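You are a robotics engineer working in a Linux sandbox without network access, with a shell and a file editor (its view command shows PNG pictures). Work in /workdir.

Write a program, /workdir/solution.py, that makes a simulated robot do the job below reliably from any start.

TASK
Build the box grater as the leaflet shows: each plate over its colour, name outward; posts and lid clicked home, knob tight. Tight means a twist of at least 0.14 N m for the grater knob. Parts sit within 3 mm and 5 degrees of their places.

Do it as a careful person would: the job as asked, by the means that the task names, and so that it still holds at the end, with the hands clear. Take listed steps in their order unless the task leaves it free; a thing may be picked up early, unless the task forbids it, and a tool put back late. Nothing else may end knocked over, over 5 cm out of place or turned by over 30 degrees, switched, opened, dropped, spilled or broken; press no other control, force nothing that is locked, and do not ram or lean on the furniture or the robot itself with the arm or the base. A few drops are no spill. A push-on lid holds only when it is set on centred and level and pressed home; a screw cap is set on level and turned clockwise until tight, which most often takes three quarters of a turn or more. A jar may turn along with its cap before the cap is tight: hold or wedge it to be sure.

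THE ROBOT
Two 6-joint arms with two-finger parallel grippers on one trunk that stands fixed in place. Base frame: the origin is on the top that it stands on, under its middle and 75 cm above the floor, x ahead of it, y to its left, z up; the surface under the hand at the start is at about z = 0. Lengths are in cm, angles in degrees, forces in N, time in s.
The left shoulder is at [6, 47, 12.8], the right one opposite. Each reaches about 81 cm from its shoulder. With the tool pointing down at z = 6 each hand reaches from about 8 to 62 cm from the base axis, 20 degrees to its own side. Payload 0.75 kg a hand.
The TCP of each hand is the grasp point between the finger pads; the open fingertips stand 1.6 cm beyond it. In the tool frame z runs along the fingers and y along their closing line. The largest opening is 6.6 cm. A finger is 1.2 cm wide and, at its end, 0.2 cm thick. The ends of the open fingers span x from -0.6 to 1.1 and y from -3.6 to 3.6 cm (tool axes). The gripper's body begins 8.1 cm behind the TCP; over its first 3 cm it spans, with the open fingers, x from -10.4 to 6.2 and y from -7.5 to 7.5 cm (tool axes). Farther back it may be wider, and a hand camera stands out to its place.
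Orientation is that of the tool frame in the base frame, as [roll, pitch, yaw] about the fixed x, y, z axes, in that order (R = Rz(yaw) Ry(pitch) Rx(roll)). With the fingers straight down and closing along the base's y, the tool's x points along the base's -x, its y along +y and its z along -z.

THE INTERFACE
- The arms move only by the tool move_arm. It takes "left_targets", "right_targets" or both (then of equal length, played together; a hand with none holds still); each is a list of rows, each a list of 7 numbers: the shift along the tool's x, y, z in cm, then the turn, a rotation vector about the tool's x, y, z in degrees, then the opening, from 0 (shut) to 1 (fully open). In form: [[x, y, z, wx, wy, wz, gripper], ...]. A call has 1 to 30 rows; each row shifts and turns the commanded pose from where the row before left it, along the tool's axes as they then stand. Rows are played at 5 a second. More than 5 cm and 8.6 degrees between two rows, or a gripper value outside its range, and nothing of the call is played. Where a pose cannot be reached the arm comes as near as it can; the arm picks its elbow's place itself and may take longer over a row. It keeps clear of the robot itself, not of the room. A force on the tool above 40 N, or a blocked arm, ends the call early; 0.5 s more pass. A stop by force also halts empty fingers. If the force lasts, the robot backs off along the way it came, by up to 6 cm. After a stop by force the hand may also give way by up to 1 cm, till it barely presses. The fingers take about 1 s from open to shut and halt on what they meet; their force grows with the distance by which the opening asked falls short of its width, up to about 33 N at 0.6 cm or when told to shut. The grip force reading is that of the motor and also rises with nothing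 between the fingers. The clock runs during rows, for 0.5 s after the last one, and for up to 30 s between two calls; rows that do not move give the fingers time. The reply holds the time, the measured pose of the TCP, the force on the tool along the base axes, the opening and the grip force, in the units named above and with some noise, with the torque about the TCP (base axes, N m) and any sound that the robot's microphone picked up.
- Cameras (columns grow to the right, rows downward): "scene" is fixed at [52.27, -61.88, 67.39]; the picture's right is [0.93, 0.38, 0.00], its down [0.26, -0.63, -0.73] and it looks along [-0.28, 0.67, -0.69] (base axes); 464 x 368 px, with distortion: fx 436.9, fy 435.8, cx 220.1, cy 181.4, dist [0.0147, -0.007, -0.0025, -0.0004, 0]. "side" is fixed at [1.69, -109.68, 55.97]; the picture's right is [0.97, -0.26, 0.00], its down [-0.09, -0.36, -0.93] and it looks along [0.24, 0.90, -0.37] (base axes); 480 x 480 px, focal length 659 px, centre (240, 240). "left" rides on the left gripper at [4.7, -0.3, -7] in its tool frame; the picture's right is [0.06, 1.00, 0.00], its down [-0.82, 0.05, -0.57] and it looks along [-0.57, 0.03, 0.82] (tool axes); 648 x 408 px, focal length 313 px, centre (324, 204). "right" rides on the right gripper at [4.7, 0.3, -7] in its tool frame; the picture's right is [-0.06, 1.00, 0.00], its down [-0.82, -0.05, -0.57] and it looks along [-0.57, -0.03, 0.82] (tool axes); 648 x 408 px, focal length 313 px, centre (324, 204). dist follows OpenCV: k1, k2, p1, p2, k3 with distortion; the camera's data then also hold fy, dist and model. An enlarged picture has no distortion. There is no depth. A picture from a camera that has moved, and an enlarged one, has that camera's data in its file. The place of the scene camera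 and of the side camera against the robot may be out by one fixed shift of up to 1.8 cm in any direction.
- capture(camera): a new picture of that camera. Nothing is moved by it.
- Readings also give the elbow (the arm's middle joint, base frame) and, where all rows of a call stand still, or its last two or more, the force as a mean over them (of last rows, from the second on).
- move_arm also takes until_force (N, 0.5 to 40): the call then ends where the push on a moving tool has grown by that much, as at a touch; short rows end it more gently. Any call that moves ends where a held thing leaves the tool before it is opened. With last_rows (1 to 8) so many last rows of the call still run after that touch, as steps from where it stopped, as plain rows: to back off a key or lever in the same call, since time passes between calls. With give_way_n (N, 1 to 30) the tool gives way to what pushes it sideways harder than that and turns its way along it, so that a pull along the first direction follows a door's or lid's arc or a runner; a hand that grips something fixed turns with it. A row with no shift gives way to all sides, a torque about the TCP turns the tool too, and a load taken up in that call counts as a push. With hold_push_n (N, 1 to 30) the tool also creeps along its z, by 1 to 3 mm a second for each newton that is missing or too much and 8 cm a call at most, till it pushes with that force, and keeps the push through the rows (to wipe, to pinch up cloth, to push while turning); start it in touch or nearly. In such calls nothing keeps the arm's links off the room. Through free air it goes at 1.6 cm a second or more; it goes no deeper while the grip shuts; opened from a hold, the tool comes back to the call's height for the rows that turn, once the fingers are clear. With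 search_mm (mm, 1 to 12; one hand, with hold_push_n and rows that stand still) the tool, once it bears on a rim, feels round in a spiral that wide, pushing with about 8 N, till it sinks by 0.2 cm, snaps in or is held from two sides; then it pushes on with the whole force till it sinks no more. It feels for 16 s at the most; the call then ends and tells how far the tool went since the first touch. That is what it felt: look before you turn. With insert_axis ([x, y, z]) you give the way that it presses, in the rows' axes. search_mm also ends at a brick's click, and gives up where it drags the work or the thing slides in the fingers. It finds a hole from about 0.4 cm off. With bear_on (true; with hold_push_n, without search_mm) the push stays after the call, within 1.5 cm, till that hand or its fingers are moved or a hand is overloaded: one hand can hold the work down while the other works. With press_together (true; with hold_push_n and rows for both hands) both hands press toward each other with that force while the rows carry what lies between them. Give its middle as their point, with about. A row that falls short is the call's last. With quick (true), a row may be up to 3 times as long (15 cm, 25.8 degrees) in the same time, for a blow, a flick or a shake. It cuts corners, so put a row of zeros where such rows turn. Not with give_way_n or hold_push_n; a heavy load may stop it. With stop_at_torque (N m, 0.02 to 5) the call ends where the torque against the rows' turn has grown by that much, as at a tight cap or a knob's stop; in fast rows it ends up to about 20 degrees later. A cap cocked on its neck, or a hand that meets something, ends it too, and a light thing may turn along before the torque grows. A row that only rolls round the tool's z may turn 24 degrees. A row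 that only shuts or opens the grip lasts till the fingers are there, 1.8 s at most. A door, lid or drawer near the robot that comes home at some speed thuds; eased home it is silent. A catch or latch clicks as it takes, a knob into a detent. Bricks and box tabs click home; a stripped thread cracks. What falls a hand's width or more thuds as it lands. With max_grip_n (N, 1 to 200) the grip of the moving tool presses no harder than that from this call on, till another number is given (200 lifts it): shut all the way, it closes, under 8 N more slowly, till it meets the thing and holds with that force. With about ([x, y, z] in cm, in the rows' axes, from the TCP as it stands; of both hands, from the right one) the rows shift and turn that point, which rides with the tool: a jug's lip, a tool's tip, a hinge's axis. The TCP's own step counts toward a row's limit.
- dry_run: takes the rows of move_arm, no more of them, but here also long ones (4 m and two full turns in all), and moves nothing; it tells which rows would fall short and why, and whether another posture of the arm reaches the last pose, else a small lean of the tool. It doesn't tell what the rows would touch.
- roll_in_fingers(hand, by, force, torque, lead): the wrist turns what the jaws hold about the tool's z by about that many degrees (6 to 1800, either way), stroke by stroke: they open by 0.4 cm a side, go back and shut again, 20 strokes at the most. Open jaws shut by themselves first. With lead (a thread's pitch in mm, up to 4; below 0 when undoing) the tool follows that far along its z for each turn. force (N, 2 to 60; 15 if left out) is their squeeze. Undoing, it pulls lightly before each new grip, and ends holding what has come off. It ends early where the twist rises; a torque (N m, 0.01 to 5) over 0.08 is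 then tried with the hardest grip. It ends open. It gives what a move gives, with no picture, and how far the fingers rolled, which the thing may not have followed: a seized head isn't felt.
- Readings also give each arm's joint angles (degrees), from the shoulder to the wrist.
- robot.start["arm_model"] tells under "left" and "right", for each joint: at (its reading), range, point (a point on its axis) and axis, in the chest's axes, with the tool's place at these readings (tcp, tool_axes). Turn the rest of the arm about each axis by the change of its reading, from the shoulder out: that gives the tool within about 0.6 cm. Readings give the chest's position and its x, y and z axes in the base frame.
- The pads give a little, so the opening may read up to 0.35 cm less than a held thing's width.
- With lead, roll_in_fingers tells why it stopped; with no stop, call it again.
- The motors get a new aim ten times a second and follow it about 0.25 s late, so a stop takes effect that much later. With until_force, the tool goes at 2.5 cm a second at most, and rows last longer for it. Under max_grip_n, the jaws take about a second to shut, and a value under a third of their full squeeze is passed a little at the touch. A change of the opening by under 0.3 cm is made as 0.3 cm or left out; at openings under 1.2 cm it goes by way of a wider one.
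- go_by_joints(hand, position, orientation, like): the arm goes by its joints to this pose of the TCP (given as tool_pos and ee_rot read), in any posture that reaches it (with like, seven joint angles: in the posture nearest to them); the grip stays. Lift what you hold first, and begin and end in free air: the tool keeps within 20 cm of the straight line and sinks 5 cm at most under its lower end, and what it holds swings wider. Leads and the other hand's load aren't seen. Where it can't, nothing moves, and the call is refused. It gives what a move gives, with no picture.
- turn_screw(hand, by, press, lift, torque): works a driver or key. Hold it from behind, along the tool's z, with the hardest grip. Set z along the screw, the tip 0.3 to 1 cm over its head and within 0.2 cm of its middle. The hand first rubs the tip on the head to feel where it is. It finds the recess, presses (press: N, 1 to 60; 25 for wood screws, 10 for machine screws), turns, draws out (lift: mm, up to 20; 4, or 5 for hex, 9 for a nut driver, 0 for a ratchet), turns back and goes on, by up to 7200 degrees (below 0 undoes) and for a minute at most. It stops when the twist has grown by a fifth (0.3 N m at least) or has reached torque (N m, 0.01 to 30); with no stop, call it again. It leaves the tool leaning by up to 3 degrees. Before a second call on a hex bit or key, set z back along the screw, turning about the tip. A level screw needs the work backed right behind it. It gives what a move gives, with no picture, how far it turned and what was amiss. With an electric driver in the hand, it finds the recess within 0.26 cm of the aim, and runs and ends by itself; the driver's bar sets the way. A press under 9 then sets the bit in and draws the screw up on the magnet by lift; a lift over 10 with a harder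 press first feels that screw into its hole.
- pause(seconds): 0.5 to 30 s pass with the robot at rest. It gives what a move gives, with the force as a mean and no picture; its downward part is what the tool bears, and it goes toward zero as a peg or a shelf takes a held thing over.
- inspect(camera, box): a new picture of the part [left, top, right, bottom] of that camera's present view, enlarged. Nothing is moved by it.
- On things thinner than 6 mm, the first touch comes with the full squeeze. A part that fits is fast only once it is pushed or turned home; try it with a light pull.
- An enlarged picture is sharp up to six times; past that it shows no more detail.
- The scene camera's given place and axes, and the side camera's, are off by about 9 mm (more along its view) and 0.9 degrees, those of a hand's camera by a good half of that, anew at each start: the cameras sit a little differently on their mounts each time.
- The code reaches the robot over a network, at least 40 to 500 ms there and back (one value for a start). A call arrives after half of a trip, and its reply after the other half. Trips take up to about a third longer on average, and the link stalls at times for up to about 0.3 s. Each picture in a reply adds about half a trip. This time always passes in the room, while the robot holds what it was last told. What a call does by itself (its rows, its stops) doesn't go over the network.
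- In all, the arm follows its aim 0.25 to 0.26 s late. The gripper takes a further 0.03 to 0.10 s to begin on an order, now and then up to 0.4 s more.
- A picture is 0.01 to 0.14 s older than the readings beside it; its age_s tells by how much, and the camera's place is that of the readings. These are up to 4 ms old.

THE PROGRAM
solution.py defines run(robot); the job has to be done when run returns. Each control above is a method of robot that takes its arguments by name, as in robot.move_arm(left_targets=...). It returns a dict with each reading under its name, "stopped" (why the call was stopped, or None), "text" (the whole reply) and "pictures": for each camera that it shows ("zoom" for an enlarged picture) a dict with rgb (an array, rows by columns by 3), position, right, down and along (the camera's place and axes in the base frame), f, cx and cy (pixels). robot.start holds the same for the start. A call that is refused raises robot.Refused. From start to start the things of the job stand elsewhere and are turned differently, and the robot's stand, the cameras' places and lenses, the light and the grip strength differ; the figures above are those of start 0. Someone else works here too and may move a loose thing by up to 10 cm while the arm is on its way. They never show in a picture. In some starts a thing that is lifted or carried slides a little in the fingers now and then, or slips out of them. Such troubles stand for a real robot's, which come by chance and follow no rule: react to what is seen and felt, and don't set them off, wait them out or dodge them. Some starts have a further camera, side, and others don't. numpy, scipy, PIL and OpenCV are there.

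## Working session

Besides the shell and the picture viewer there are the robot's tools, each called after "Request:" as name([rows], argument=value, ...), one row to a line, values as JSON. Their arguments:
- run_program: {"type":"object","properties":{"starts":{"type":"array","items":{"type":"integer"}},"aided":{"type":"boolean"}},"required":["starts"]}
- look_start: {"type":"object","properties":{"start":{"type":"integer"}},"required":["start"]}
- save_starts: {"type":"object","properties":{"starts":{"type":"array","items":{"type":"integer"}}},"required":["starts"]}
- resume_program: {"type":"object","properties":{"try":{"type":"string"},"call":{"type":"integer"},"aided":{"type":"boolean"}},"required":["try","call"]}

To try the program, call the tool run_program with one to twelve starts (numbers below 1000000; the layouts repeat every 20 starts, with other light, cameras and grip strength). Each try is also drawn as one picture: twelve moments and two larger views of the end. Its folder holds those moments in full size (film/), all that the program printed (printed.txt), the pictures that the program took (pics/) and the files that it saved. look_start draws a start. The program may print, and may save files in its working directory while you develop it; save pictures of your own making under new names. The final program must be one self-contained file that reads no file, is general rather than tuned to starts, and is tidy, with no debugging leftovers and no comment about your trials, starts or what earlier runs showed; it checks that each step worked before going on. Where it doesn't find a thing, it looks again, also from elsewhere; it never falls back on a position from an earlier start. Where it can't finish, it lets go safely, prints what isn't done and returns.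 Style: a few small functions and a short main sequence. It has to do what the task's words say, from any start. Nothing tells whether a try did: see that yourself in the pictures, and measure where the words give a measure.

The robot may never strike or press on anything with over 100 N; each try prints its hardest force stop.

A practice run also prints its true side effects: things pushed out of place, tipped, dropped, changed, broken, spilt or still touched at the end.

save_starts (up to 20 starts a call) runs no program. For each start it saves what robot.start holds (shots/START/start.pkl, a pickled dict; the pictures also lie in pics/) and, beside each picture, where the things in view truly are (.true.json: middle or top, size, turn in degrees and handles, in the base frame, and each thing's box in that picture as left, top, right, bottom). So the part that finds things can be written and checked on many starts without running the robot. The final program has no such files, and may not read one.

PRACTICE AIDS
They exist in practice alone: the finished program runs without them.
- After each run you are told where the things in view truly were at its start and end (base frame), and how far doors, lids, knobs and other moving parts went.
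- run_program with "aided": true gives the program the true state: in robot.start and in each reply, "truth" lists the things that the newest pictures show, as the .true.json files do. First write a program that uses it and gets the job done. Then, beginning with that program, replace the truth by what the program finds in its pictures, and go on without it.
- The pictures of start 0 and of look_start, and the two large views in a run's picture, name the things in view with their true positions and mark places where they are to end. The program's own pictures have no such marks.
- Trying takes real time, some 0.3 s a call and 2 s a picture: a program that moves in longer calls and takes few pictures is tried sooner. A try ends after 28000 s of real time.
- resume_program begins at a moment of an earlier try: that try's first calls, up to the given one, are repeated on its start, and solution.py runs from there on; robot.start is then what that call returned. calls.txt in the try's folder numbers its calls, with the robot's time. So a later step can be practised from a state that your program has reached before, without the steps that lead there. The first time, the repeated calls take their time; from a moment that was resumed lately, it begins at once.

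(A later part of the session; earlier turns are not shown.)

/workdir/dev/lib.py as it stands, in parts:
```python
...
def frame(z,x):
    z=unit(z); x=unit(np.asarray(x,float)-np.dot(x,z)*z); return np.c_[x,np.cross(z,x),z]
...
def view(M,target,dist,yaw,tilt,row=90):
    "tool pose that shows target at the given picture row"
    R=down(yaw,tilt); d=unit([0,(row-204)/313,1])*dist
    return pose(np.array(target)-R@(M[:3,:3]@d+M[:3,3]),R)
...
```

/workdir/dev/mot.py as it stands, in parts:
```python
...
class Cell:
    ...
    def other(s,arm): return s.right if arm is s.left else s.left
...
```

```bash
mkdir -p /workdir/src; cd /workdir/src; cat > a_geometry.py <<'E'
"""Builds the box grater in the leaflet's order: posts, plates, lid, knob.

The hand cameras find each part by matching a model of its edges. One hand carries the part
while the other looks at it over its place; it is then eased in, pressed home and checked.
Lengths are in cm, angles in degrees, forces in N; poses are 4 x 4 matrices.
"""
from collections import namedtuple
from itertools import product

import cv2
import numpy as np
from numpy.linalg import inv, norm
from scipy.optimize import least_squares
from scipy.spatial import ConvexHull
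from scipy.spatial.transform import Rotation


class Trouble(Exception):
    """A step did not go as meant."""


# ---------------------------------------------------------------- geometry

ZERO = np.zeros(3)
DOWN = np.array([0, 0, -1.0])


def rot(turn):
    return cv2.Rodrigues(np.radians(np.asarray(turn, float)))[0]


def pose(shift=ZERO, turn=ZERO):
    T = np.eye(4)
    T[:3, :3], T[:3, 3] = rot(turn), shift
    return T


def unpose(T):
    """The shift and the rotation vector of a pose, as six numbers."""
    return np.concatenate([T[:3, 3], np.degrees(cv2.Rodrigues(T[:3, :3])[0][:, 0])])


def spin(angle, shift=ZERO):
    return pose(shift, [0, 0, angle])


def lift(T, height):
    return pose([0, 0, height]) @ T


def back(T, distance):
    return T @ pose([0, 0, -distance])


def flat(T):
    """The pose set level on the table."""
    return spin(np.degrees(np.arctan2(T[1, 0] - T[0, 1], T[0, 0] + T[1, 1])), [*T[:2, 3], 0])


def hand(point, azimuth, tilt):
    """A tool pose at a point: fingers down, the hand leaning by tilt toward its camera's azimuth."""
    return spin(azimuth, point) @ pose(turn=[0, tilt, 0]) @ np.diag([1, -1, -1, 1])


def apply(T, points):
    return np.asarray(points, float) @ T[:3, :3].T + T[:3, 3]


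def lattice(xs, ys, zs):
    return np.array(list(product(xs, ys, zs)), float)


def between(A, B, n):
    step = unpose(inv(A) @ B)
    return [A @ pose(step[:3] * f, step[3:] * f) for f in np.arange(1, n + 1) / n]


def doubt(spread, at=np.eye(4)):
    """The covariance of a small motion with these spreads along and about the axes of a frame."""
    R = at[:3, :3]
    A = np.block([[R, np.radians(np.cross(at[:3, 3], R.T).T)], [0 * R, R]])
    return A @ np.diag(np.square(spread)) @ A.T


# A solid is convex: an array of planes, all of them negative inside it.

def block(hx, hy, z0, z1, x=0, y=0):
    return np.array([[1, 0, 0, -x - hx], [-1, 0, 0, x - hx], [0, 1, 0, -y - hy],
                     [0, -1, 0, y - hy], [0, 0, 1, -z1], [0, 0, -1, z0]], float)


def drum(radius, z0, z1):
    sides = [[np.cos(a), np.sin(a), 0, -.96 * radius] for a in np.arange(12) * np.pi / 6]
    return np.array(sides + [[0, 0, 1, -z1], [0, 0, -1, z0]])


def hull(points):
    return np.unique(ConvexHull(points).equations.round(6), axis=0)


def placed(solids, T):
    return [planes @ inv(T) for planes in solids]


def hidden(points, eye, solids, grow=-.01):
    """Which points a solid hides from the eye."""
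    out = np.zeros(len(points), bool)
    for planes in solids:
        slope = (eye - points) @ planes[:, :3].T + 1e-9
        cut = (grow - points @ planes[:, :3].T - planes[:, 3]) / slope
        out |= np.where(slope < 0, cut, 0).max(1).clip(0) < np.where(slope > 0, cut, 1).min(1).clip(None, 1)
    return out


def room(balls, solids):
    """The least distance of balls (x, y, z, radius) from solids."""
    planes, starts = np.concatenate(solids), np.cumsum([0] + [len(s) for s in solids[:-1]])
    return (np.maximum.reduceat(balls[:, :3] @ planes[:, :3].T + planes[:, 3], starts, 1) - balls[:, 3:]).min()


def apart(a, b):
    """The least distance between two sets of balls."""
    return (norm(a[:, None, :3] - b[:, :3], axis=2) - a[:, None, 3] - b[:, 3]).min()


def moved(balls, T):
    return np.column_stack([apply(T, balls[:, :3]), balls[:, 3]])


E
cat > b_parts.py <<'E'
# ---------------------------------------------------------------- the parts

def loop(points):
    return list(zip(points, np.roll(points, -1, 0)))


def rect(hx, hy, z, x=0, y=0):
    return loop([(x - hx, y - hy, z), (x + hx, y - hy, z), (x + hx, y + hy, z), (x - hx, y + hy, z)])


def ring(radius, z, n=16):
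    return loop([apply(spin(360 * k / n), [1.013 * radius, 0, z]) for k in range(n)])


def uprights(edges, z):
    return [(a, (a[0], a[1], z)) for a, _ in edges]


def fourfold(edges):
    return [apply(spin(90 * k), edge) for k in range(4) for edge in edges]


class Shape:
    """Edges to look for, solids that hide them, round stretches on the z axis, and solids to keep clear of."""

    def __init__(self, edges, solids, bulk, drums=(), piece=2.0):
        cuts = [np.linspace(a, b, int(np.ceil(norm(b - a) / piece)) + 1) for a, b in np.array(edges, float)]
        self.edges = np.array([pair for cut in cuts for pair in zip(cut, cut[1:])])
        self.solids, self.bulk, self.drums = solids + [drum(*d) for d in drums], bulk, drums

    def outline(self, eye):
        """The edges, with the flanks that the round stretches show to the eye."""
        far, azimuth = np.hypot(*eye[:2]), np.degrees(np.arctan2(eye[1], eye[0]))
        flanks = [apply(spin(azimuth + side * np.degrees(np.arccos(r / far))), [(r, 0, z), (r, 0, (z0 + z1) / 2)])
                  for r, z0, z1 in self.drums if r < far for side in (-1, 1) for z in (z0, z1)]
        return np.array([*self.edges, *flanks])

    def plus(self, other, T):
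        """This shape with another one standing on it."""
        drums = [*self.drums, *[(r, z0 + T[2, 3], z1 + T[2, 3]) for r, z0, z1 in other.drums]]
        return Shape([*self.edges, *apply(T, other.edges)], self.solids + placed(other.solids, T),
                     self.bulk + placed(other.bulk, T), drums)


RIB = [(.9, -.3, 16), (.5, -.3, 16), (.5, .3, 16), (.9, .3, 16), (.9, .9, 16), (.3, .9, 16)]
BASE = Shape(rect(6.6, 6.6, 2.95) + rect(3.02, 3.02, 2.95)
             + fourfold(rect(.94, .94, 2.95, 4.5, 4.5) + [rect(.65, 2.8, 3.02, 5.96)[k] for k in (0, 2, 3)]
                        + [((6.6, y, 2.9), (6.6, y, .4)) for y in (-2.8, 2.8, 6.58)]),
             [block(6.58, 6.58, 0, 2.95)], [block(6.6, 6.6, 0, 3)])
POST = Shape(fourfold([((.88, .88, 0), (.88, .88, 16)), ((.88, -.88, .04), (.88, .88, .04)), *zip(RIB, RIB[1:])]
                      + [((.9, y, 1.6), (.9, y, 16)) for y in (-.3, .3)]),
             [block(.5, .5, 0, 16), block(.87, .87, .05, 1.6)]
             + [block(.28, .28, 0, 16, x, y) for x, y in product((-.59, .59), repeat=2)],
             [block(.9, .9, 0, 16)], piece=1.6)
PLATE = Shape(rect(.57, 3.22, 12.97) + uprights(rect(.57, 3.22, 12.97), 10.85) + rect(.58, 3.22, 10.83)[1::2]
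              + rect(.18, 3.93, .02) + uprights(rect(.18, 3.93, .02), 12.9)
              + rect(.18, .33, 12.95, 0, -3.6) + rect(.18, .33, 12.95, 0, 3.6),
              [block(.56, 3.2, 10.85, 12.95), block(.17, 3.92, .03, 12.9)], [block(.6, 3.95, 0, 13)], piece=1.6)
LID = Shape(rect(5.77, 5.77, 1.28) + rect(5.79, 5.79, .02) + uprights(rect(5.78, 5.78, 1.28), 0)
            + ring(1.3, 1.32) + ring(1.3, 2.97) + ring(1.17, 3.1) + ring(.34, 4.3, 8),
            [block(5.75, 5.75, .03, 1.26)], [block(5.8, 5.8, 0, 1.3), block(1.3, 1.3, 1.3, 4.3)],
            [(1.3, 1.3, 2.95), (.4, 3.1, 4.25)])
KNOB = Shape(ring(.55, 0, 8) + ring(1.3, .02) + ring(1.3, 1.25) + ring(2.35, 1.9) + ring(2.35, 3.35) + ring(1.85, 3.8),
             [drum(1.85, 2, 3.78)], [block(2.4, 2.4, 0, 3.8)], [(1.3, .03, 1.25), (2.35, 1.93, 3.33)])
POST_SLOTS = [pose([0, y, .8]) for y in (7.5, 2.5, -2.5, -7.5)]
POST_RACK = Shape(rect(2, 10, 2.8), [block(1.95, 9.95, 0, 2.75)], [])
for slot in POST_SLOTS:
    POST_RACK = POST_RACK.plus(POST, slot)

SIDES = ['blue', 'yellow', 'red', 'orange']     # the base's colours, anticlockwise from its x axis
Grasp = namedtuple('Grasp', 'T width')


class Part:
    """A thing to find and handle. T is its pose, or None while that is unknown; held, its pose in the hand.

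    marks: points on it with their colour; rests: ways in which it may stand; turns: its symmetries;
    grasps: holds that can put it in place; spares: holds that can only pass it on; body: points that fill it.
    """

    def __init__(self, name, shape, marks, rests, turns=(0,), grasps=(), spares=(), body=(ZERO,), girth=1.4):
        self.name, self.shape, self.marks, self.rests = name, shape, marks, rests
        self.turns, self.grasps, self.spares = [spin(a) for a in turns], list(grasps), list(spares)
        self.balls = np.column_stack([body, np.full(len(body), girth)])
        self.middle, self.T, self.held = np.mean(body, 0), None, None


def grasps(height, width, azimuths, tilts):
    return [Grasp(hand([0, 0, height], a, t), width) for t in tilts for a in azimuths]


def turned(T, azimuths):
    return [spin(a) @ T for a in azimuths]


def new_base():
    marks = [(apply(spin(90 * k), lattice([5.6, 6.3], [-2, 0, 2], [3])), colour) for k, colour in enumerate(SIDES)]
    marks.append((np.concatenate([apply(spin(90 * k), lattice([4.2], [-3.3, -2, 0, 2], [3])) for k in range(4)]), 'dark'))
    walls = [Grasp(spin(90 * k) @ hand([4.8, 0, 3], a, 0), 3.6) for k in range(4) for a in (90, 270)]
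    return Part('base', BASE, marks, turned(pose(), range(0, 360, 6)), grasps=walls,
                body=lattice([-6, 6], [-6, 6], [0, 3]))


def new_post_rack():
    return Part('post rack', POST_RACK, [(lattice([-1.5, 1.5], [-9, -5, 0, 5, 9], [2.8]), 'grey')],
                turned(pose(), range(-30, 31, 3)), body=lattice([0], [-8, 8], [2, 16]))


def new_post(T):
    post = Part('post', POST, [(lattice([0], [0], range(1, 16, 2)), 'grey')], [], range(0, 360, 90),
                grasps(5.5, 1.8, range(0, 360, 90), (55, 50, 60)), body=lattice([0], [0], range(1, 16, 2)))
    post.T = T
    return post


def new_plate(colour):
    marks = [(lattice([0], [-3, -1.5, 0, 1.5, 3], [12.8]), colour), (lattice([0], [-3.5, 3.5], [7, 9, 11]), colour)]
    return Part(colour + ' plate', PLATE, marks, turned(pose([0, 0, .8]), range(150, 211, 5)),
                grasps=grasps(12, 1.2, (270, 90), (10, 15, 20, 25, 30, 0)),
                body=lattice([0], [-2.8, 0, 2.8], [1, 3.7, 6.5, 9.2, 12]))


def new_lid():
    spots = [-4.8, -1.6, 1.6, 4.8]
    return Part('lid', LID, [(lattice(spots, spots, [1.3]), 'dark')], turned(pose([0, 0, .6]), range(0, 90, 4)),
                range(0, 360, 90), grasps(3.05, 2.6, range(0, 360, 15), (45, 35, 25)), body=lattice(spots, spots, [.7]))


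def new_knob():
    return Part('knob', KNOB, [(lattice([-1.3, 0, 1.3], [-1.3, 0, 1.3], [2.6]), 'green')],
                [pose([0, 0, .4]), pose([0, 0, 4.2], [180, 0, 0])], range(0, 360, 20),
                grasps(3, 4.7, range(0, 360, 30), (45, 30, 0)), grasps(-.3, 2.6, range(0, 360, 30), (180,)),
                body=lattice([0], [0], [1.5, 2.3]), girth=2.4)


E
cat > c_vision.py <<'E'
# ---------------------------------------------------------------- vision

HUES = {'blue': (216, 20, .42), 'yellow': (52, 10, .5), 'red': (358, 14, .4),
        'orange': (26, 10, .62), 'green': (105, 28, .45)}     # hue, its width, least saturation
Fit = namedtuple('Fit', 'T cov share count')


class View:
    """A picture with its camera's pose C and the solids of the hands that may be in it."""

    def __init__(self, picture, C, screens):
        self.rgb, self.f, self.C, self.screens = picture['rgb'], picture['f'], C, screens
        self.centre = np.array([picture['cx'], picture['cy']]) - .5
        self.size = np.array(self.rgb.shape[1::-1])
        self.even = np.sqrt(self.rgb.astype(np.float32) + 4)

    def pixel(self, points):
        x = (points - self.C[:3, 3]) @ self.C[:3, :3]
        return x[..., :2] / np.maximum(x[..., 2:], .5) * self.f + self.centre

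    def inside(self, u):
        return ((u > 2) & (u < self.size - 3)).all(-1)

    def read(self, layer, u, *depth):
        column, row = np.moveaxis(np.rint(u).clip(0, self.size - 1).astype(int), -1, 0)
        return layer[(row, column, *depth)] * self.inside(u)

    def colour(self, name):
        """For each pixel, from 0 to 1, how well it has that colour."""
        soft = cv2.GaussianBlur(self.rgb, (0, 0), 1).astype(np.float32) / 255
        H, S, V = np.moveaxis(cv2.cvtColor(soft, cv2.COLOR_RGB2HSV), -1, 0)
        if name == 'dark':
            return np.clip(1.8 - 3 * V, 0, 1)
        if name == 'grey':
            return np.clip(2 - 5 * S, 0, 1) * np.clip(6 * V - .3, 0, 1)
        hue, width, least = HUES[name]
        return (np.exp(-(((H - hue + 180) % 360 - 180) / width) ** 4)
                * np.clip((S - least) * 8 + .5, 0, 1) * np.clip(6.4 * V - .5, 0, 1))

    def lines(self):
        """For six directions, how much better than its surroundings each pixel lies on such an edge."""
        dy, dx = np.gradient(cv2.GaussianBlur(self.even, (0, 0), 1), axis=(0, 1))
        across = np.stack([norm(dy * np.cos(a) - dx * np.sin(a), axis=2) for a in np.arange(6) * np.pi / 6], -1)
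        edge = np.maximum(across - np.roll(across, 3, 2), 0).astype(np.float32) ** 2
        near = cv2.GaussianBlur(cv2.dilate(edge / (edge + .06), np.ones((3, 3))), (0, 0), 1.2)
        return near - .6 * cv2.GaussianBlur(near, (0, 0), 12)

    def unscreened(self):
        u = lattice(range(4, self.size[0], 8), range(4, self.size[1], 8), [0])[:, :2]
        rays = apply(self.C, 60 * np.column_stack([(u - self.centre) / self.f, np.ones(len(u))]))
        free = ~hidden(rays, self.C[:3, 3], self.screens).reshape(-1, len(range(4, self.size[1], 8))).T
        return cv2.resize(free.astype(np.float32), tuple(self.size.tolist()))


def visible(shape, view, T, others=()):
    """The shape's pieces of edge that the view shows."""
    eye = apply(inv(T), view.C[:3, 3])
    edges = shape.outline(eye)
    u = view.pixel(apply(T, edges))
    edges = edges[view.inside(u).all(1) & (norm(u[:, 1] - u[:, 0], axis=1) > 3)]
    for f in (.15, .85):
        points = edges[:, 0] * f + edges[:, 1] * (1 - f)
        edges = edges[~hidden(points, eye, shape.solids) & ~hidden(apply(T, points), view.C[:3, 3], [*others, *view.screens])]
    return edges


def trace(shape, view, T, cov, others, keep=6):
    """For each visible piece of edge: how a motion shifts it, and offsets, strengths and noise of edges near it."""
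    edges = visible(shape, view, T, others)
    if not len(edges):
        return np.zeros((0, 6)), np.zeros((0, keep)), np.zeros((0, keep)), np.zeros(0)
    middle = edges.mean(1)
    ray = middle - apply(inv(T), view.C[:3, 3])
    normal = np.cross(edges[:, 1] - edges[:, 0], ray)
    normal /= norm(normal, axis=1, keepdims=True)
    J, pixel = np.column_stack([normal, np.radians(np.cross(middle, normal))]), norm(ray, axis=1) / view.f
    reach = 3 * np.sqrt((J @ cov * J).sum(1)) + .08 + 2 * pixel
    step = max(.7 * pixel.mean(), reach.max() / 60)
    offsets = np.arange(-reach.max() - 4 * step, reach.max() + 4 * step, step)
    along = np.linspace(edges[:, 0], edges[:, 1], 11, axis=1)[:, 1:-1]
    u = view.pixel(apply(T, along[:, :, None] + offsets[:, None] * normal[:, None, None])).astype(np.float32)
    blur = max(.8, .8 * step / pixel.mean(), .015 / pixel.mean())
    strip = cv2.remap(cv2.GaussianBlur(view.even, (0, 0), blur), u.reshape(-1, len(offsets), 2), None,
                      cv2.INTER_LINEAR, borderMode=cv2.BORDER_REPLICATE).reshape(len(edges), 9, -1, 3).mean(1)
    slope = norm(strip[:, 2:] - strip[:, :-2], axis=2) * blur * pixel.mean() / step
    a, b, c, offsets = slope[:, :-2], slope[:, 1:-1], slope[:, 2:], offsets[2:-2]
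    strength = b ** 2 / (b ** 2 + .09) * np.sqrt(b / (b + .6)) * ((b > a) & (b >= c) & (abs(offsets) < reach[:, None]))
    peak = offsets + step * np.clip(.5 * (a - c) / np.minimum(a - 2 * b + c, -1e-6), -1, 1)
    best = np.argsort(-strength, 1)[:, :keep]
    return J, np.take_along_axis(peak, best, 1), np.take_along_axis(strength, best, 1), np.maximum(.03, .7 * pixel)


def fit(shape, views, T, cov, others=(), scales=(1, .25, .06, 0)):
    """The pose near T at which the shape's edges lie on those of the views, and the share of them that do."""
    rng, x, weight = np.random.default_rng(0), np.zeros(6), inv(cov)
    for scale in scales:
        here, search = T @ pose(x[:3], x[3:]), cov * scale ** 2
        J, peak, strength, noise = map(np.concatenate, zip(*[trace(shape, v, here, search, others) for v in views]))
        if len(J) < 8:
            return Fit(T, cov, 0, len(J))
        spread = np.sqrt((J @ search * J).sum(1))

        def agree(moves, width):
            return strength * np.exp(-.5 * ((peak - (moves @ J.T)[..., None]) / width[:, None]) ** 2)

        def score(moves, width):
            return agree(moves, width).max(2).sum(1) - .25 * ((moves + x) @ weight * (moves + x)).sum(1)

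        moves = np.vstack([np.zeros(6), rng.multivariate_normal(np.zeros(6), 1.3 * search, int(4000 * scale))])
        moves = moves[np.r_[0, np.argsort(-score(moves, np.hypot(noise, .15 * spread)))[:60]]]
        for blur in (.2, .15, .1, .07, .05, .03, .02, .01, 0, 0):
            width = np.hypot(noise, blur * spread)
            pull = agree(moves, 1.5 * width) ** 2
            pull /= (pull.sum(2, keepdims=True) + .02) * 2 * width[:, None] ** 2
            covs = inv((pull.sum(2)[:, None] * J.T) @ J + weight)
            moves = np.einsum('mjk,mk->mj', covs, (pull * peak).sum(2) @ J - weight @ x)
        best = score(moves, np.hypot(1.5 * noise, .05 * spread)).argmax()
        x = unpose(pose(x[:3], x[3:]) @ pose(moves[best, :3], moves[best, 3:]))
    share = (agree(moves[best], 1.5 * noise).max(1) > .2).mean()
    return Fit(T @ pose(x[:3], x[3:]), covs[best], share, len(J))


def tint(part, view, T):
    """How well the picture has the part's colours where the pose puts them."""
    return np.mean([view.read(view.colour(name), view.pixel(apply(T, points))).mean() for points, name in part.marks])


def guesses(part, view, spot, count=6):
    """The likeliest resting poses of the part around a spot, by its colours and edges."""
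    shifts = lattice(np.arange(-12, 12.1, .5), np.arange(-12, 12.1, .5), [0]) + [*spot[:2], 0]
    free, scores = view.unscreened(), []
    lines = view.lines() * free[..., None]
    layers = [cv2.GaussianBlur(view.colour(name), (0, 0), 1.5) * free for _, name in part.marks]
    for rest in part.rests:
        eye = apply(inv(rest), view.C[:3, 3] - shifts.mean(0))
        edges = part.shape.outline(eye)
        edges = edges[~hidden(edges.mean(1), eye, part.shape.solids)]
        edges = edges[np.linspace(0, len(edges) - 1, 60).astype(int)]
        a, b = (view.pixel(apply(rest, edges[:, k]) + shifts[:, None]) for k in (0, 1))
        direction = np.rint(np.arctan2(*(b - a).T[::-1]).T * 6 / np.pi).astype(int) % 6
        colours = [view.read(layer, view.pixel(apply(rest, points) + shifts[:, None])).mean(1)
                   for layer, (points, _) in zip(layers, part.marks)]
        scores.append(2 * view.read(lines, (a + b) / 2, direction).mean(1) + np.mean(colours, 0))
    scores, probes, found = np.array(scores), np.vstack([ZERO, 2 * part.middle]), []
    for k, n in zip(*np.unravel_index(np.argsort(-scores, None)[:3000], scores.shape)):
        T = pose(shifts[n]) @ part.rests[k]
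        if len(found) < count and all(norm(apply(T, probes) - apply(other, probes)) > 2 for other in found):
            found.append(T)
    return found


E
cat > d_arms.py <<'E'
# ---------------------------------------------------------------- the arms

LIMITS = np.array([[-20, 75.5], [-45, 70], [22, 140], [-175, 175], [8, 126], [-175, 175]])
STIFFNESS = np.array([1.3, 4.28, 4.06, 1.09, 1.6, .44])     # of the joints, N m a degree
DRAG = np.array([.3, .19, .18, .08, .07, .31])              # the lead, in degrees, that overcomes their friction
FINGER = [(.3, .8, .9), (.7, -1, 1.2), (1.2, -3.5, 1.8), (1.4, -6.2, 2.2)]
PALM = [(x, y, -10.3, 2.8) for x in (3.6, -.5) for y in (-5, 0, 5)] + [
    (-4.5, 0, -10.5, 3.2), (-7.8, 0, -11, 3.4), (4.7, 0, -7.5, 1.3), (0, 0, -15, 4.5), (0, 0, -20, 4.5)]


def hand_balls(gap):
    return np.array([(0, side * (gap / 2 + y), z, r) for side in (-1, 1) for y, z, r in FINGER] + PALM)


def hand_solids(gap):
    sections = (1.6, -.7, .8, .3), (-3, -1.5, 1.8, 1.8), (-6.5, -2, 2.6, 3.4)
    fingers = [hull([(x, side * (gap / 2 + .2 + y), z) for z, *xs, thick in sections for x in xs for y in (0, thick)])
               for side in (-1, 1)]
    return fingers + [block(3.3, 7.5, -14, -8.3, .7), block(4.5, 3, -14, -8.1, -6), block(4, 4, -24, -12)]


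def camera_pose(picture):
    T = pose(picture['position'])
    T[:3, :3] = Rotation.from_matrix(np.column_stack([picture[k] for k in ('right', 'down', 'along')])).as_matrix()
    return T


def slack(q):
    """How far, in degrees, joint angles keep from where the arm stops being useful."""
    return -99 if q is None else (np.minimum(q - LIMITS[:, 0], LIMITS[:, 1] - q) * [2, 1, 1, 1, 1, 1]).min()


class Arm:
    """One arm. Its joints are soft, so the motors are aimed beyond them to bear weight, friction and pushes."""

    def __init__(self, robot, side):
        self.robot, self.side, self.sign = robot, side, 1 if side == 'right' else -1
        self.shoulder = np.array([6, -47 * self.sign, 12.8])
        self.zero, self.bias, self.push = np.zeros(6), np.zeros(6), ZERO
        self.jaw, self.part, self.mate, self.aim, self.clicked = 1.0, None, None, None, False
        self.take(robot.start)
        self.mount = self.given_mount = inv(self.T) @ camera_pose(robot.start['pictures'][side])

    def links(self, q):
        """The poses of the elbow, the wrist and the tool."""
        elbow = spin(self.sign * q[0], self.shoulder) @ pose(turn=[0, q[1], 0]) @ pose([5.95, 0, 30], [0, q[2], 0])
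        wrist = elbow @ spin(self.sign * q[3], [0, 0, 30]) @ pose(turn=[0, q[4], 0])
        return elbow, wrist, wrist @ spin(self.sign * q[5], [0, 0, 19.98])

    def tool(self, q):
        return self.links(q)[2]

    def joints(self, T):
        """The joint angles for a pose of the tool, or None."""
        x, y, z = T[:3, 3] - 19.98 * T[:3, 2] - self.shoulder
        upper, crook = np.hypot(5.95, 30), np.arctan2(5.95, 30)
        cosine = (x * x + y * y + z * z - upper ** 2 - 900) / (60 * upper)
        if abs(cosine) > 1:
            return None
        bend = np.arccos(cosine)
        rise = np.arctan2(np.hypot(x, y), z) - np.arctan2(30 * np.sin(bend), upper + 30 * cosine)
        q = np.degrees([np.arctan2(y, x), rise - crook, bend + crook])
        M = (rot([0, 0, q[0]]) @ rot([0, q[1] + q[2], 0])).T @ T[:3, :3]
        wrist = np.arctan2([M[1, 2], np.hypot(M[0, 2], M[1, 2]), M[2, 1]], [M[0, 2], M[2, 2], -M[2, 0]])
        return np.concatenate([q, np.degrees(wrist)]) * [self.sign, 1, 1, self.sign, 1, self.sign]

    def sag(self, q, force=ZERO, tip=ZERO):
        """How far the motors' aims must lie beyond the joints to bear the arm and push with the tip."""
        def energy(q):
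            elbow, wrist, T = self.links(q)
            return 4.87 * elbow[2, 3] + 8.03 * wrist[2, 3] + 52.2 * T[2, 2] - 6.3 * T[2, 0] + apply(T, tip) @ force
        return np.array([energy(q + d) - energy(q - d) for d in .05 * np.eye(6)]) * 5.73 / STIFFNESS

    def take(self, reply):
        T = pose(reply[self.side + '_tool_pos'])
        T[:3, :3] = Rotation.from_euler('xyz', reply[self.side + '_ee_rot'], degrees=True).as_matrix()
        q = self.joints(T)
        self.read = np.delete(reply[self.side + '_joint angles'], 2) if q is None else q
        self.gap, self.twist = reply[self.side + '_opening'], reply[self.side + '_torque'][2]
        self.clicked |= any(line.startswith('heard') and ('snap' in line or 'click' in line)
                            for line in reply['text'].split('\n'))

    @property
    def q(self):
        return self.read + self.zero

    @property
    def T(self):
        return self.tool(self.q)

    def balls(self, q, gap=None):
        """Balls that cover the hand, the arm and the load; with a gap, those of the empty hand so far open."""
        elbow, wrist, T = self.links(q)
        arm = np.r_[np.linspace(wrist[:3, 3], elbow[:3, 3], 6), np.linspace(elbow[:3, 3], self.shoulder, 6)]
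        load = [moved(self.part.balls, T @ self.part.held)] if self.part and not gap else []
        return np.vstack([moved(hand_balls(gap or max(self.gap, 6.6 * self.jaw)), T), np.c_[arm, [4] * 12], *load])

    def sync(self):
        """Gives the motors an aim that is known: the one that keeps the arm where it is."""
        aim = self.read + self.sag(self.read) + self.bias
        T = self.tool(aim)
        self.take(self.robot.go_by_joints(hand=self.side, position=T[:3, 3].tolist(), orientation=Rotation.from_matrix(
            T[:3, :3]).as_euler('xyz', degrees=True).tolist()))
        self.aim, self.push = aim, ZERO

    def play(self, rows):
        for k in range(0, len(rows), 30):
            reply = self.robot.move_arm(**{self.side + '_targets': [[*map(float, r), self.jaw] for r in rows[k:k + 30]]})
            self.take(reply)
            if reply['stopped']:
                self.aim = None
                raise Trouble(reply['stopped'])

    def follow(self, path, forces=None, tip=ZERO):
        """Goes through joint angles, a row each. With forces it ends pushing, else at rest."""
        if any(q is None for q in path):
            raise Trouble('out of reach')
        if self.aim is None:
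            self.sync()
        at, aims, rows = self.q, [self.aim], []
        for k, q in enumerate(path):
            way = np.sign(q - at) * (abs(q - at) > .04)
            at, sag = np.where(way, q, at), self.sag(q, ZERO if forces is None else forces[k], tip)
            calm = q - self.zero + self.bias + sag
            aims.append(calm + way * (DRAG + .46 * abs(sag)))
        aims += [aims[-1]] * 2 + [calm] * (forces is None)
        poses = [self.tool(q) for q in aims]
        for A, B in zip(poses, poses[1:]):
            step = unpose(inv(A) @ B)
            steps = [A, *between(A, B, int(max(norm(step[:3]) / 4.8, norm(step[3:]) / 8.4)) + 1)]
            rows += [unpose(inv(P) @ Q) for P, Q in zip(steps, steps[1:])]
        self.play(rows)
        self.aim, self.push = aims[-1], ZERO if forces is None else forces[-1]
        if forces is None:
            self.bias = self.bias + .25 * np.clip(path[-1] - self.q, -.5, .5) * abs(way)

    def line(self, T, pace=1.5):
        step = unpose(inv(self.T) @ T)
        self.follow([self.joints(P) for P in between(self.T, T, int(max(norm(step[:3]), norm(step[3:]) / 3) / pace) + 1)])

    def settle(self, T, tip=ZERO, within=(.12, .12, .12)):
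        """Goes to a pose and corrects until the tip is there."""
        for _ in range(8):
            self.line(T)
            if norm((apply(T, tip) - apply(self.T, tip)) / within) < 1:
                break

    def guide(self, steps, tip=ZERO):
        """Moves in contact. Each step is a pose, the force with which the tip pushes there, and a count of rows."""
        path, forces, at = [], [self.push], self.T
        for T, force, n in steps:
            path += [self.joints(P @ pose(-tip)) for P in between(at @ pose(tip), T @ pose(tip), n)]
            forces += list(np.linspace(forces[-1], force, n + 1)[1:])
            at = T
        self.follow(path, forces[1:], tip)

    def relax(self):
        self.guide([(self.T, ZERO, 3)])

    def roll(self, q, angle, force=ZERO):
        """Keeps the joints at q, but for the last one, which turns to that angle."""
        angles = np.linspace(self.q[5], angle, int(abs(angle - self.q[5]) / 8.2) + 2)[1:]
        self.follow([np.r_[q[:5], a] for a in angles], [force] * len(angles))

    def grip(self, gap):
        self.jaw = min(1.0, gap / 6.6)
        self.play([np.zeros(6)])

    def snap(self, points=None, margin=15):
        """A picture of the hand's camera, enlarged around the points if some are given."""
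        if points is None:
            picture = self.robot.capture(camera=self.side)['pictures'][self.side]
        else:
            x, middle = apply(inv(self.T @ self.mount), points), np.array([324, 204])
            u = x[:, :2] / np.maximum(x[:, 2:], 1) * 313 + middle
            half = middle * np.clip(max((np.ptp(u, axis=0) / 2 + margin) / middle), 1 / 6, 1)
            centre = np.clip((u.min(0) + u.max(0)) / 2, half, 2 * middle - half)
            box = [int(v) for v in (*(centre - half), *(centre + half))]
            picture = self.robot.inspect(camera=self.side, box=box)['pictures']['zoom']
        q = self.joints(camera_pose(picture) @ inv(self.given_mount))
        self.read = self.read if q is None else q
        return View(picture, self.T @ self.mount, [s for a in (self, self.mate) for s in placed(hand_solids(a.gap), a.T)])


class Cell:
    """Both arms, what is known to stand around them, and the ways between."""

    def __init__(self, robot):
        self.arms = self.left, self.right = Arm(robot, 'left'), Arm(robot, 'right')
        self.left.mate, self.right.mate = self.right, self.left
        self.room = [block(200, 200, -50, 0), block(5, 5, 0, 100, -1), block(200, 20, 0, 200, 0, 78.5)]
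        self.fixtures = [block(22, 45, 0, 17, 36, -5), block(20, 60, 0, 27, 70)]     # unseen yet
        self.grater, self.boards = new_base(), []
        self.parts = [self.grater]

    def obstacles(self, but=None):
        standing = [p for p in self.parts if p.T is not None and p is not but]
        return self.room + self.fixtures + [s for p in standing for s in placed(p.shape.bulk, p.T)]

    def screens(self, but=None):
        standing = [p for p in self.parts if p.T is not None and p is not but]
        return self.boards + [s for p in standing for s in placed(p.shape.solids, p.T)]

    def gauge(self, arm):
        """A function that tells how clear of everything the arm is at given joint angles."""
        solids, mate = self.obstacles(), arm.mate.balls(arm.mate.q)

        def clearance(q):
            balls = arm.balls(q)
            return min(room(balls, solids), apart(balls, mate) - 1)
        return clearance

    def route(self, arm, T):
        """Joint angles, close together, along a free way to the pose."""
        start, goal, clearance, rng = arm.q, arm.joints(T), self.gauge(arm), np.random.default_rng(1)
        if slack(goal) < 0 or clearance(goal) < -.3:
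            raise Trouble('no room for the hand')
        ends = [(q, clearance(q) - .3) for q in (start, goal)]

        def leg(a, b):
            return list(np.linspace(a, b, int((abs(a - b) * [1, 1, .8, .5, .5, .3]).max() / 1.5) + 2)[1:])

        def free(path, need):
            return all(clearance(q) >= min(need, *(c + need * abs(q - end).max() / 15 for end, c in ends))
                       for q in rng.permutation(path))

        def detour(q, need, k):
            P = arm.tool(q)
            for _ in range(20):
                shift = rng.normal(0, min(k / 3, 5), 3) + [0, 0, rng.uniform(0, min(3 + 2 * k, 18))]
                via = arm.joints(pose(shift) @ P @ pose([0, 0, -rng.uniform(0, min(k, 12))], rng.normal(0, k / 2, 3)))
                if slack(via) > 0 and free(leg(q, via), need):
                    return via
            return q

        for need in (2, 1, .4):
            outs, ins = [start], [goal]
            for k in range(1, 25):
                for a, b in [(a, ins[-1]) for a in outs] + [(outs[-1], b) for b in ins[:-1]]:
                    if free(leg(a, b), need):
                        return [start] + leg(start, a) + leg(a, b) + leg(b, goal)
                outs.append(detour(start, need, k))
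                ins.append(detour(goal, need, k))
        raise Trouble('no free way')

    def travel(self, arm, T):
        path = np.array(self.route(arm, T))
        poses = [arm.tool(q) for q in path]
        steps = np.array([unpose(inv(A) @ B) for A, B in zip(poses, poses[1:])])
        way = np.r_[0, np.cumsum(np.maximum(norm(steps[:, :3], axis=1), norm(steps[:, 3:], axis=1) / 2.2) + 1e-6)]
        rows = np.arange(1, int(way[-1] / 2.8) + 3)
        done = np.cumsum(np.minimum(3, np.minimum(rows, rows[::-1])))
        arm.follow(np.column_stack([np.interp(done / done[-1] * way[-1], way, angles) for angles in path.T]))

    def park(self, arm):
        T = hand([33, -31 * arm.sign, 31], 180 + 25 * arm.sign, 15)
        if norm(arm.T[:3, 3] - T[:3, 3]) > 2:
            self.travel(arm, T)

    def look(self, arm, points, azimuth, tilt, distance, at=None, margin=15):
        """Moves a camera as near as can be to that view of the points, and takes the picture."""
        arm.jaw, places = 1.0, []
        clearance, screens = self.gauge(arm), self.obstacles(at)[1:] + placed(hand_solids(arm.mate.gap), arm.mate.T)
        options = lattice(range(-70, 71, 10), range(-20, 21, 10), (-4, 0, 3, 6, 10))
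        for cost, (swing, lean, farther) in sorted(zip((abs(options) / [15, 12, 4]).sum(1), options.tolist())):
            if len(places) > 3 and cost > min(places)[0] + 1:
                break
            sight = apply(arm.mount, np.array([0, -.3, .954]) * (distance + farther))
            T = hand(points.mean(0), azimuth + swing, tilt + lean) @ pose(-sight)
            if slack(arm.joints(T)) > 3 and clearance(arm.joints(T)) > 2:
                places.append((cost + 12 * hidden(points, (T @ arm.mount)[:3, 3], screens, .1).mean(), len(places), T))
        if not places:
            raise Trouble('no place to look from')
        self.travel(arm, min(places)[2])
        return arm.snap(points, margin)

    def ease(self, arm, poses, gap, solids):
        """How comfortably, up to 2, the hand takes these poses among the solids; not at all below 0."""
        path = [arm.joints(T) for T in poses]
        reach = min(map(slack, path)) / 12
        return reach if reach < 0 else min(2, reach, *(room(arm.balls(q, gap), solids) + .3 for q in path))


E
```

```text
(no output)
```

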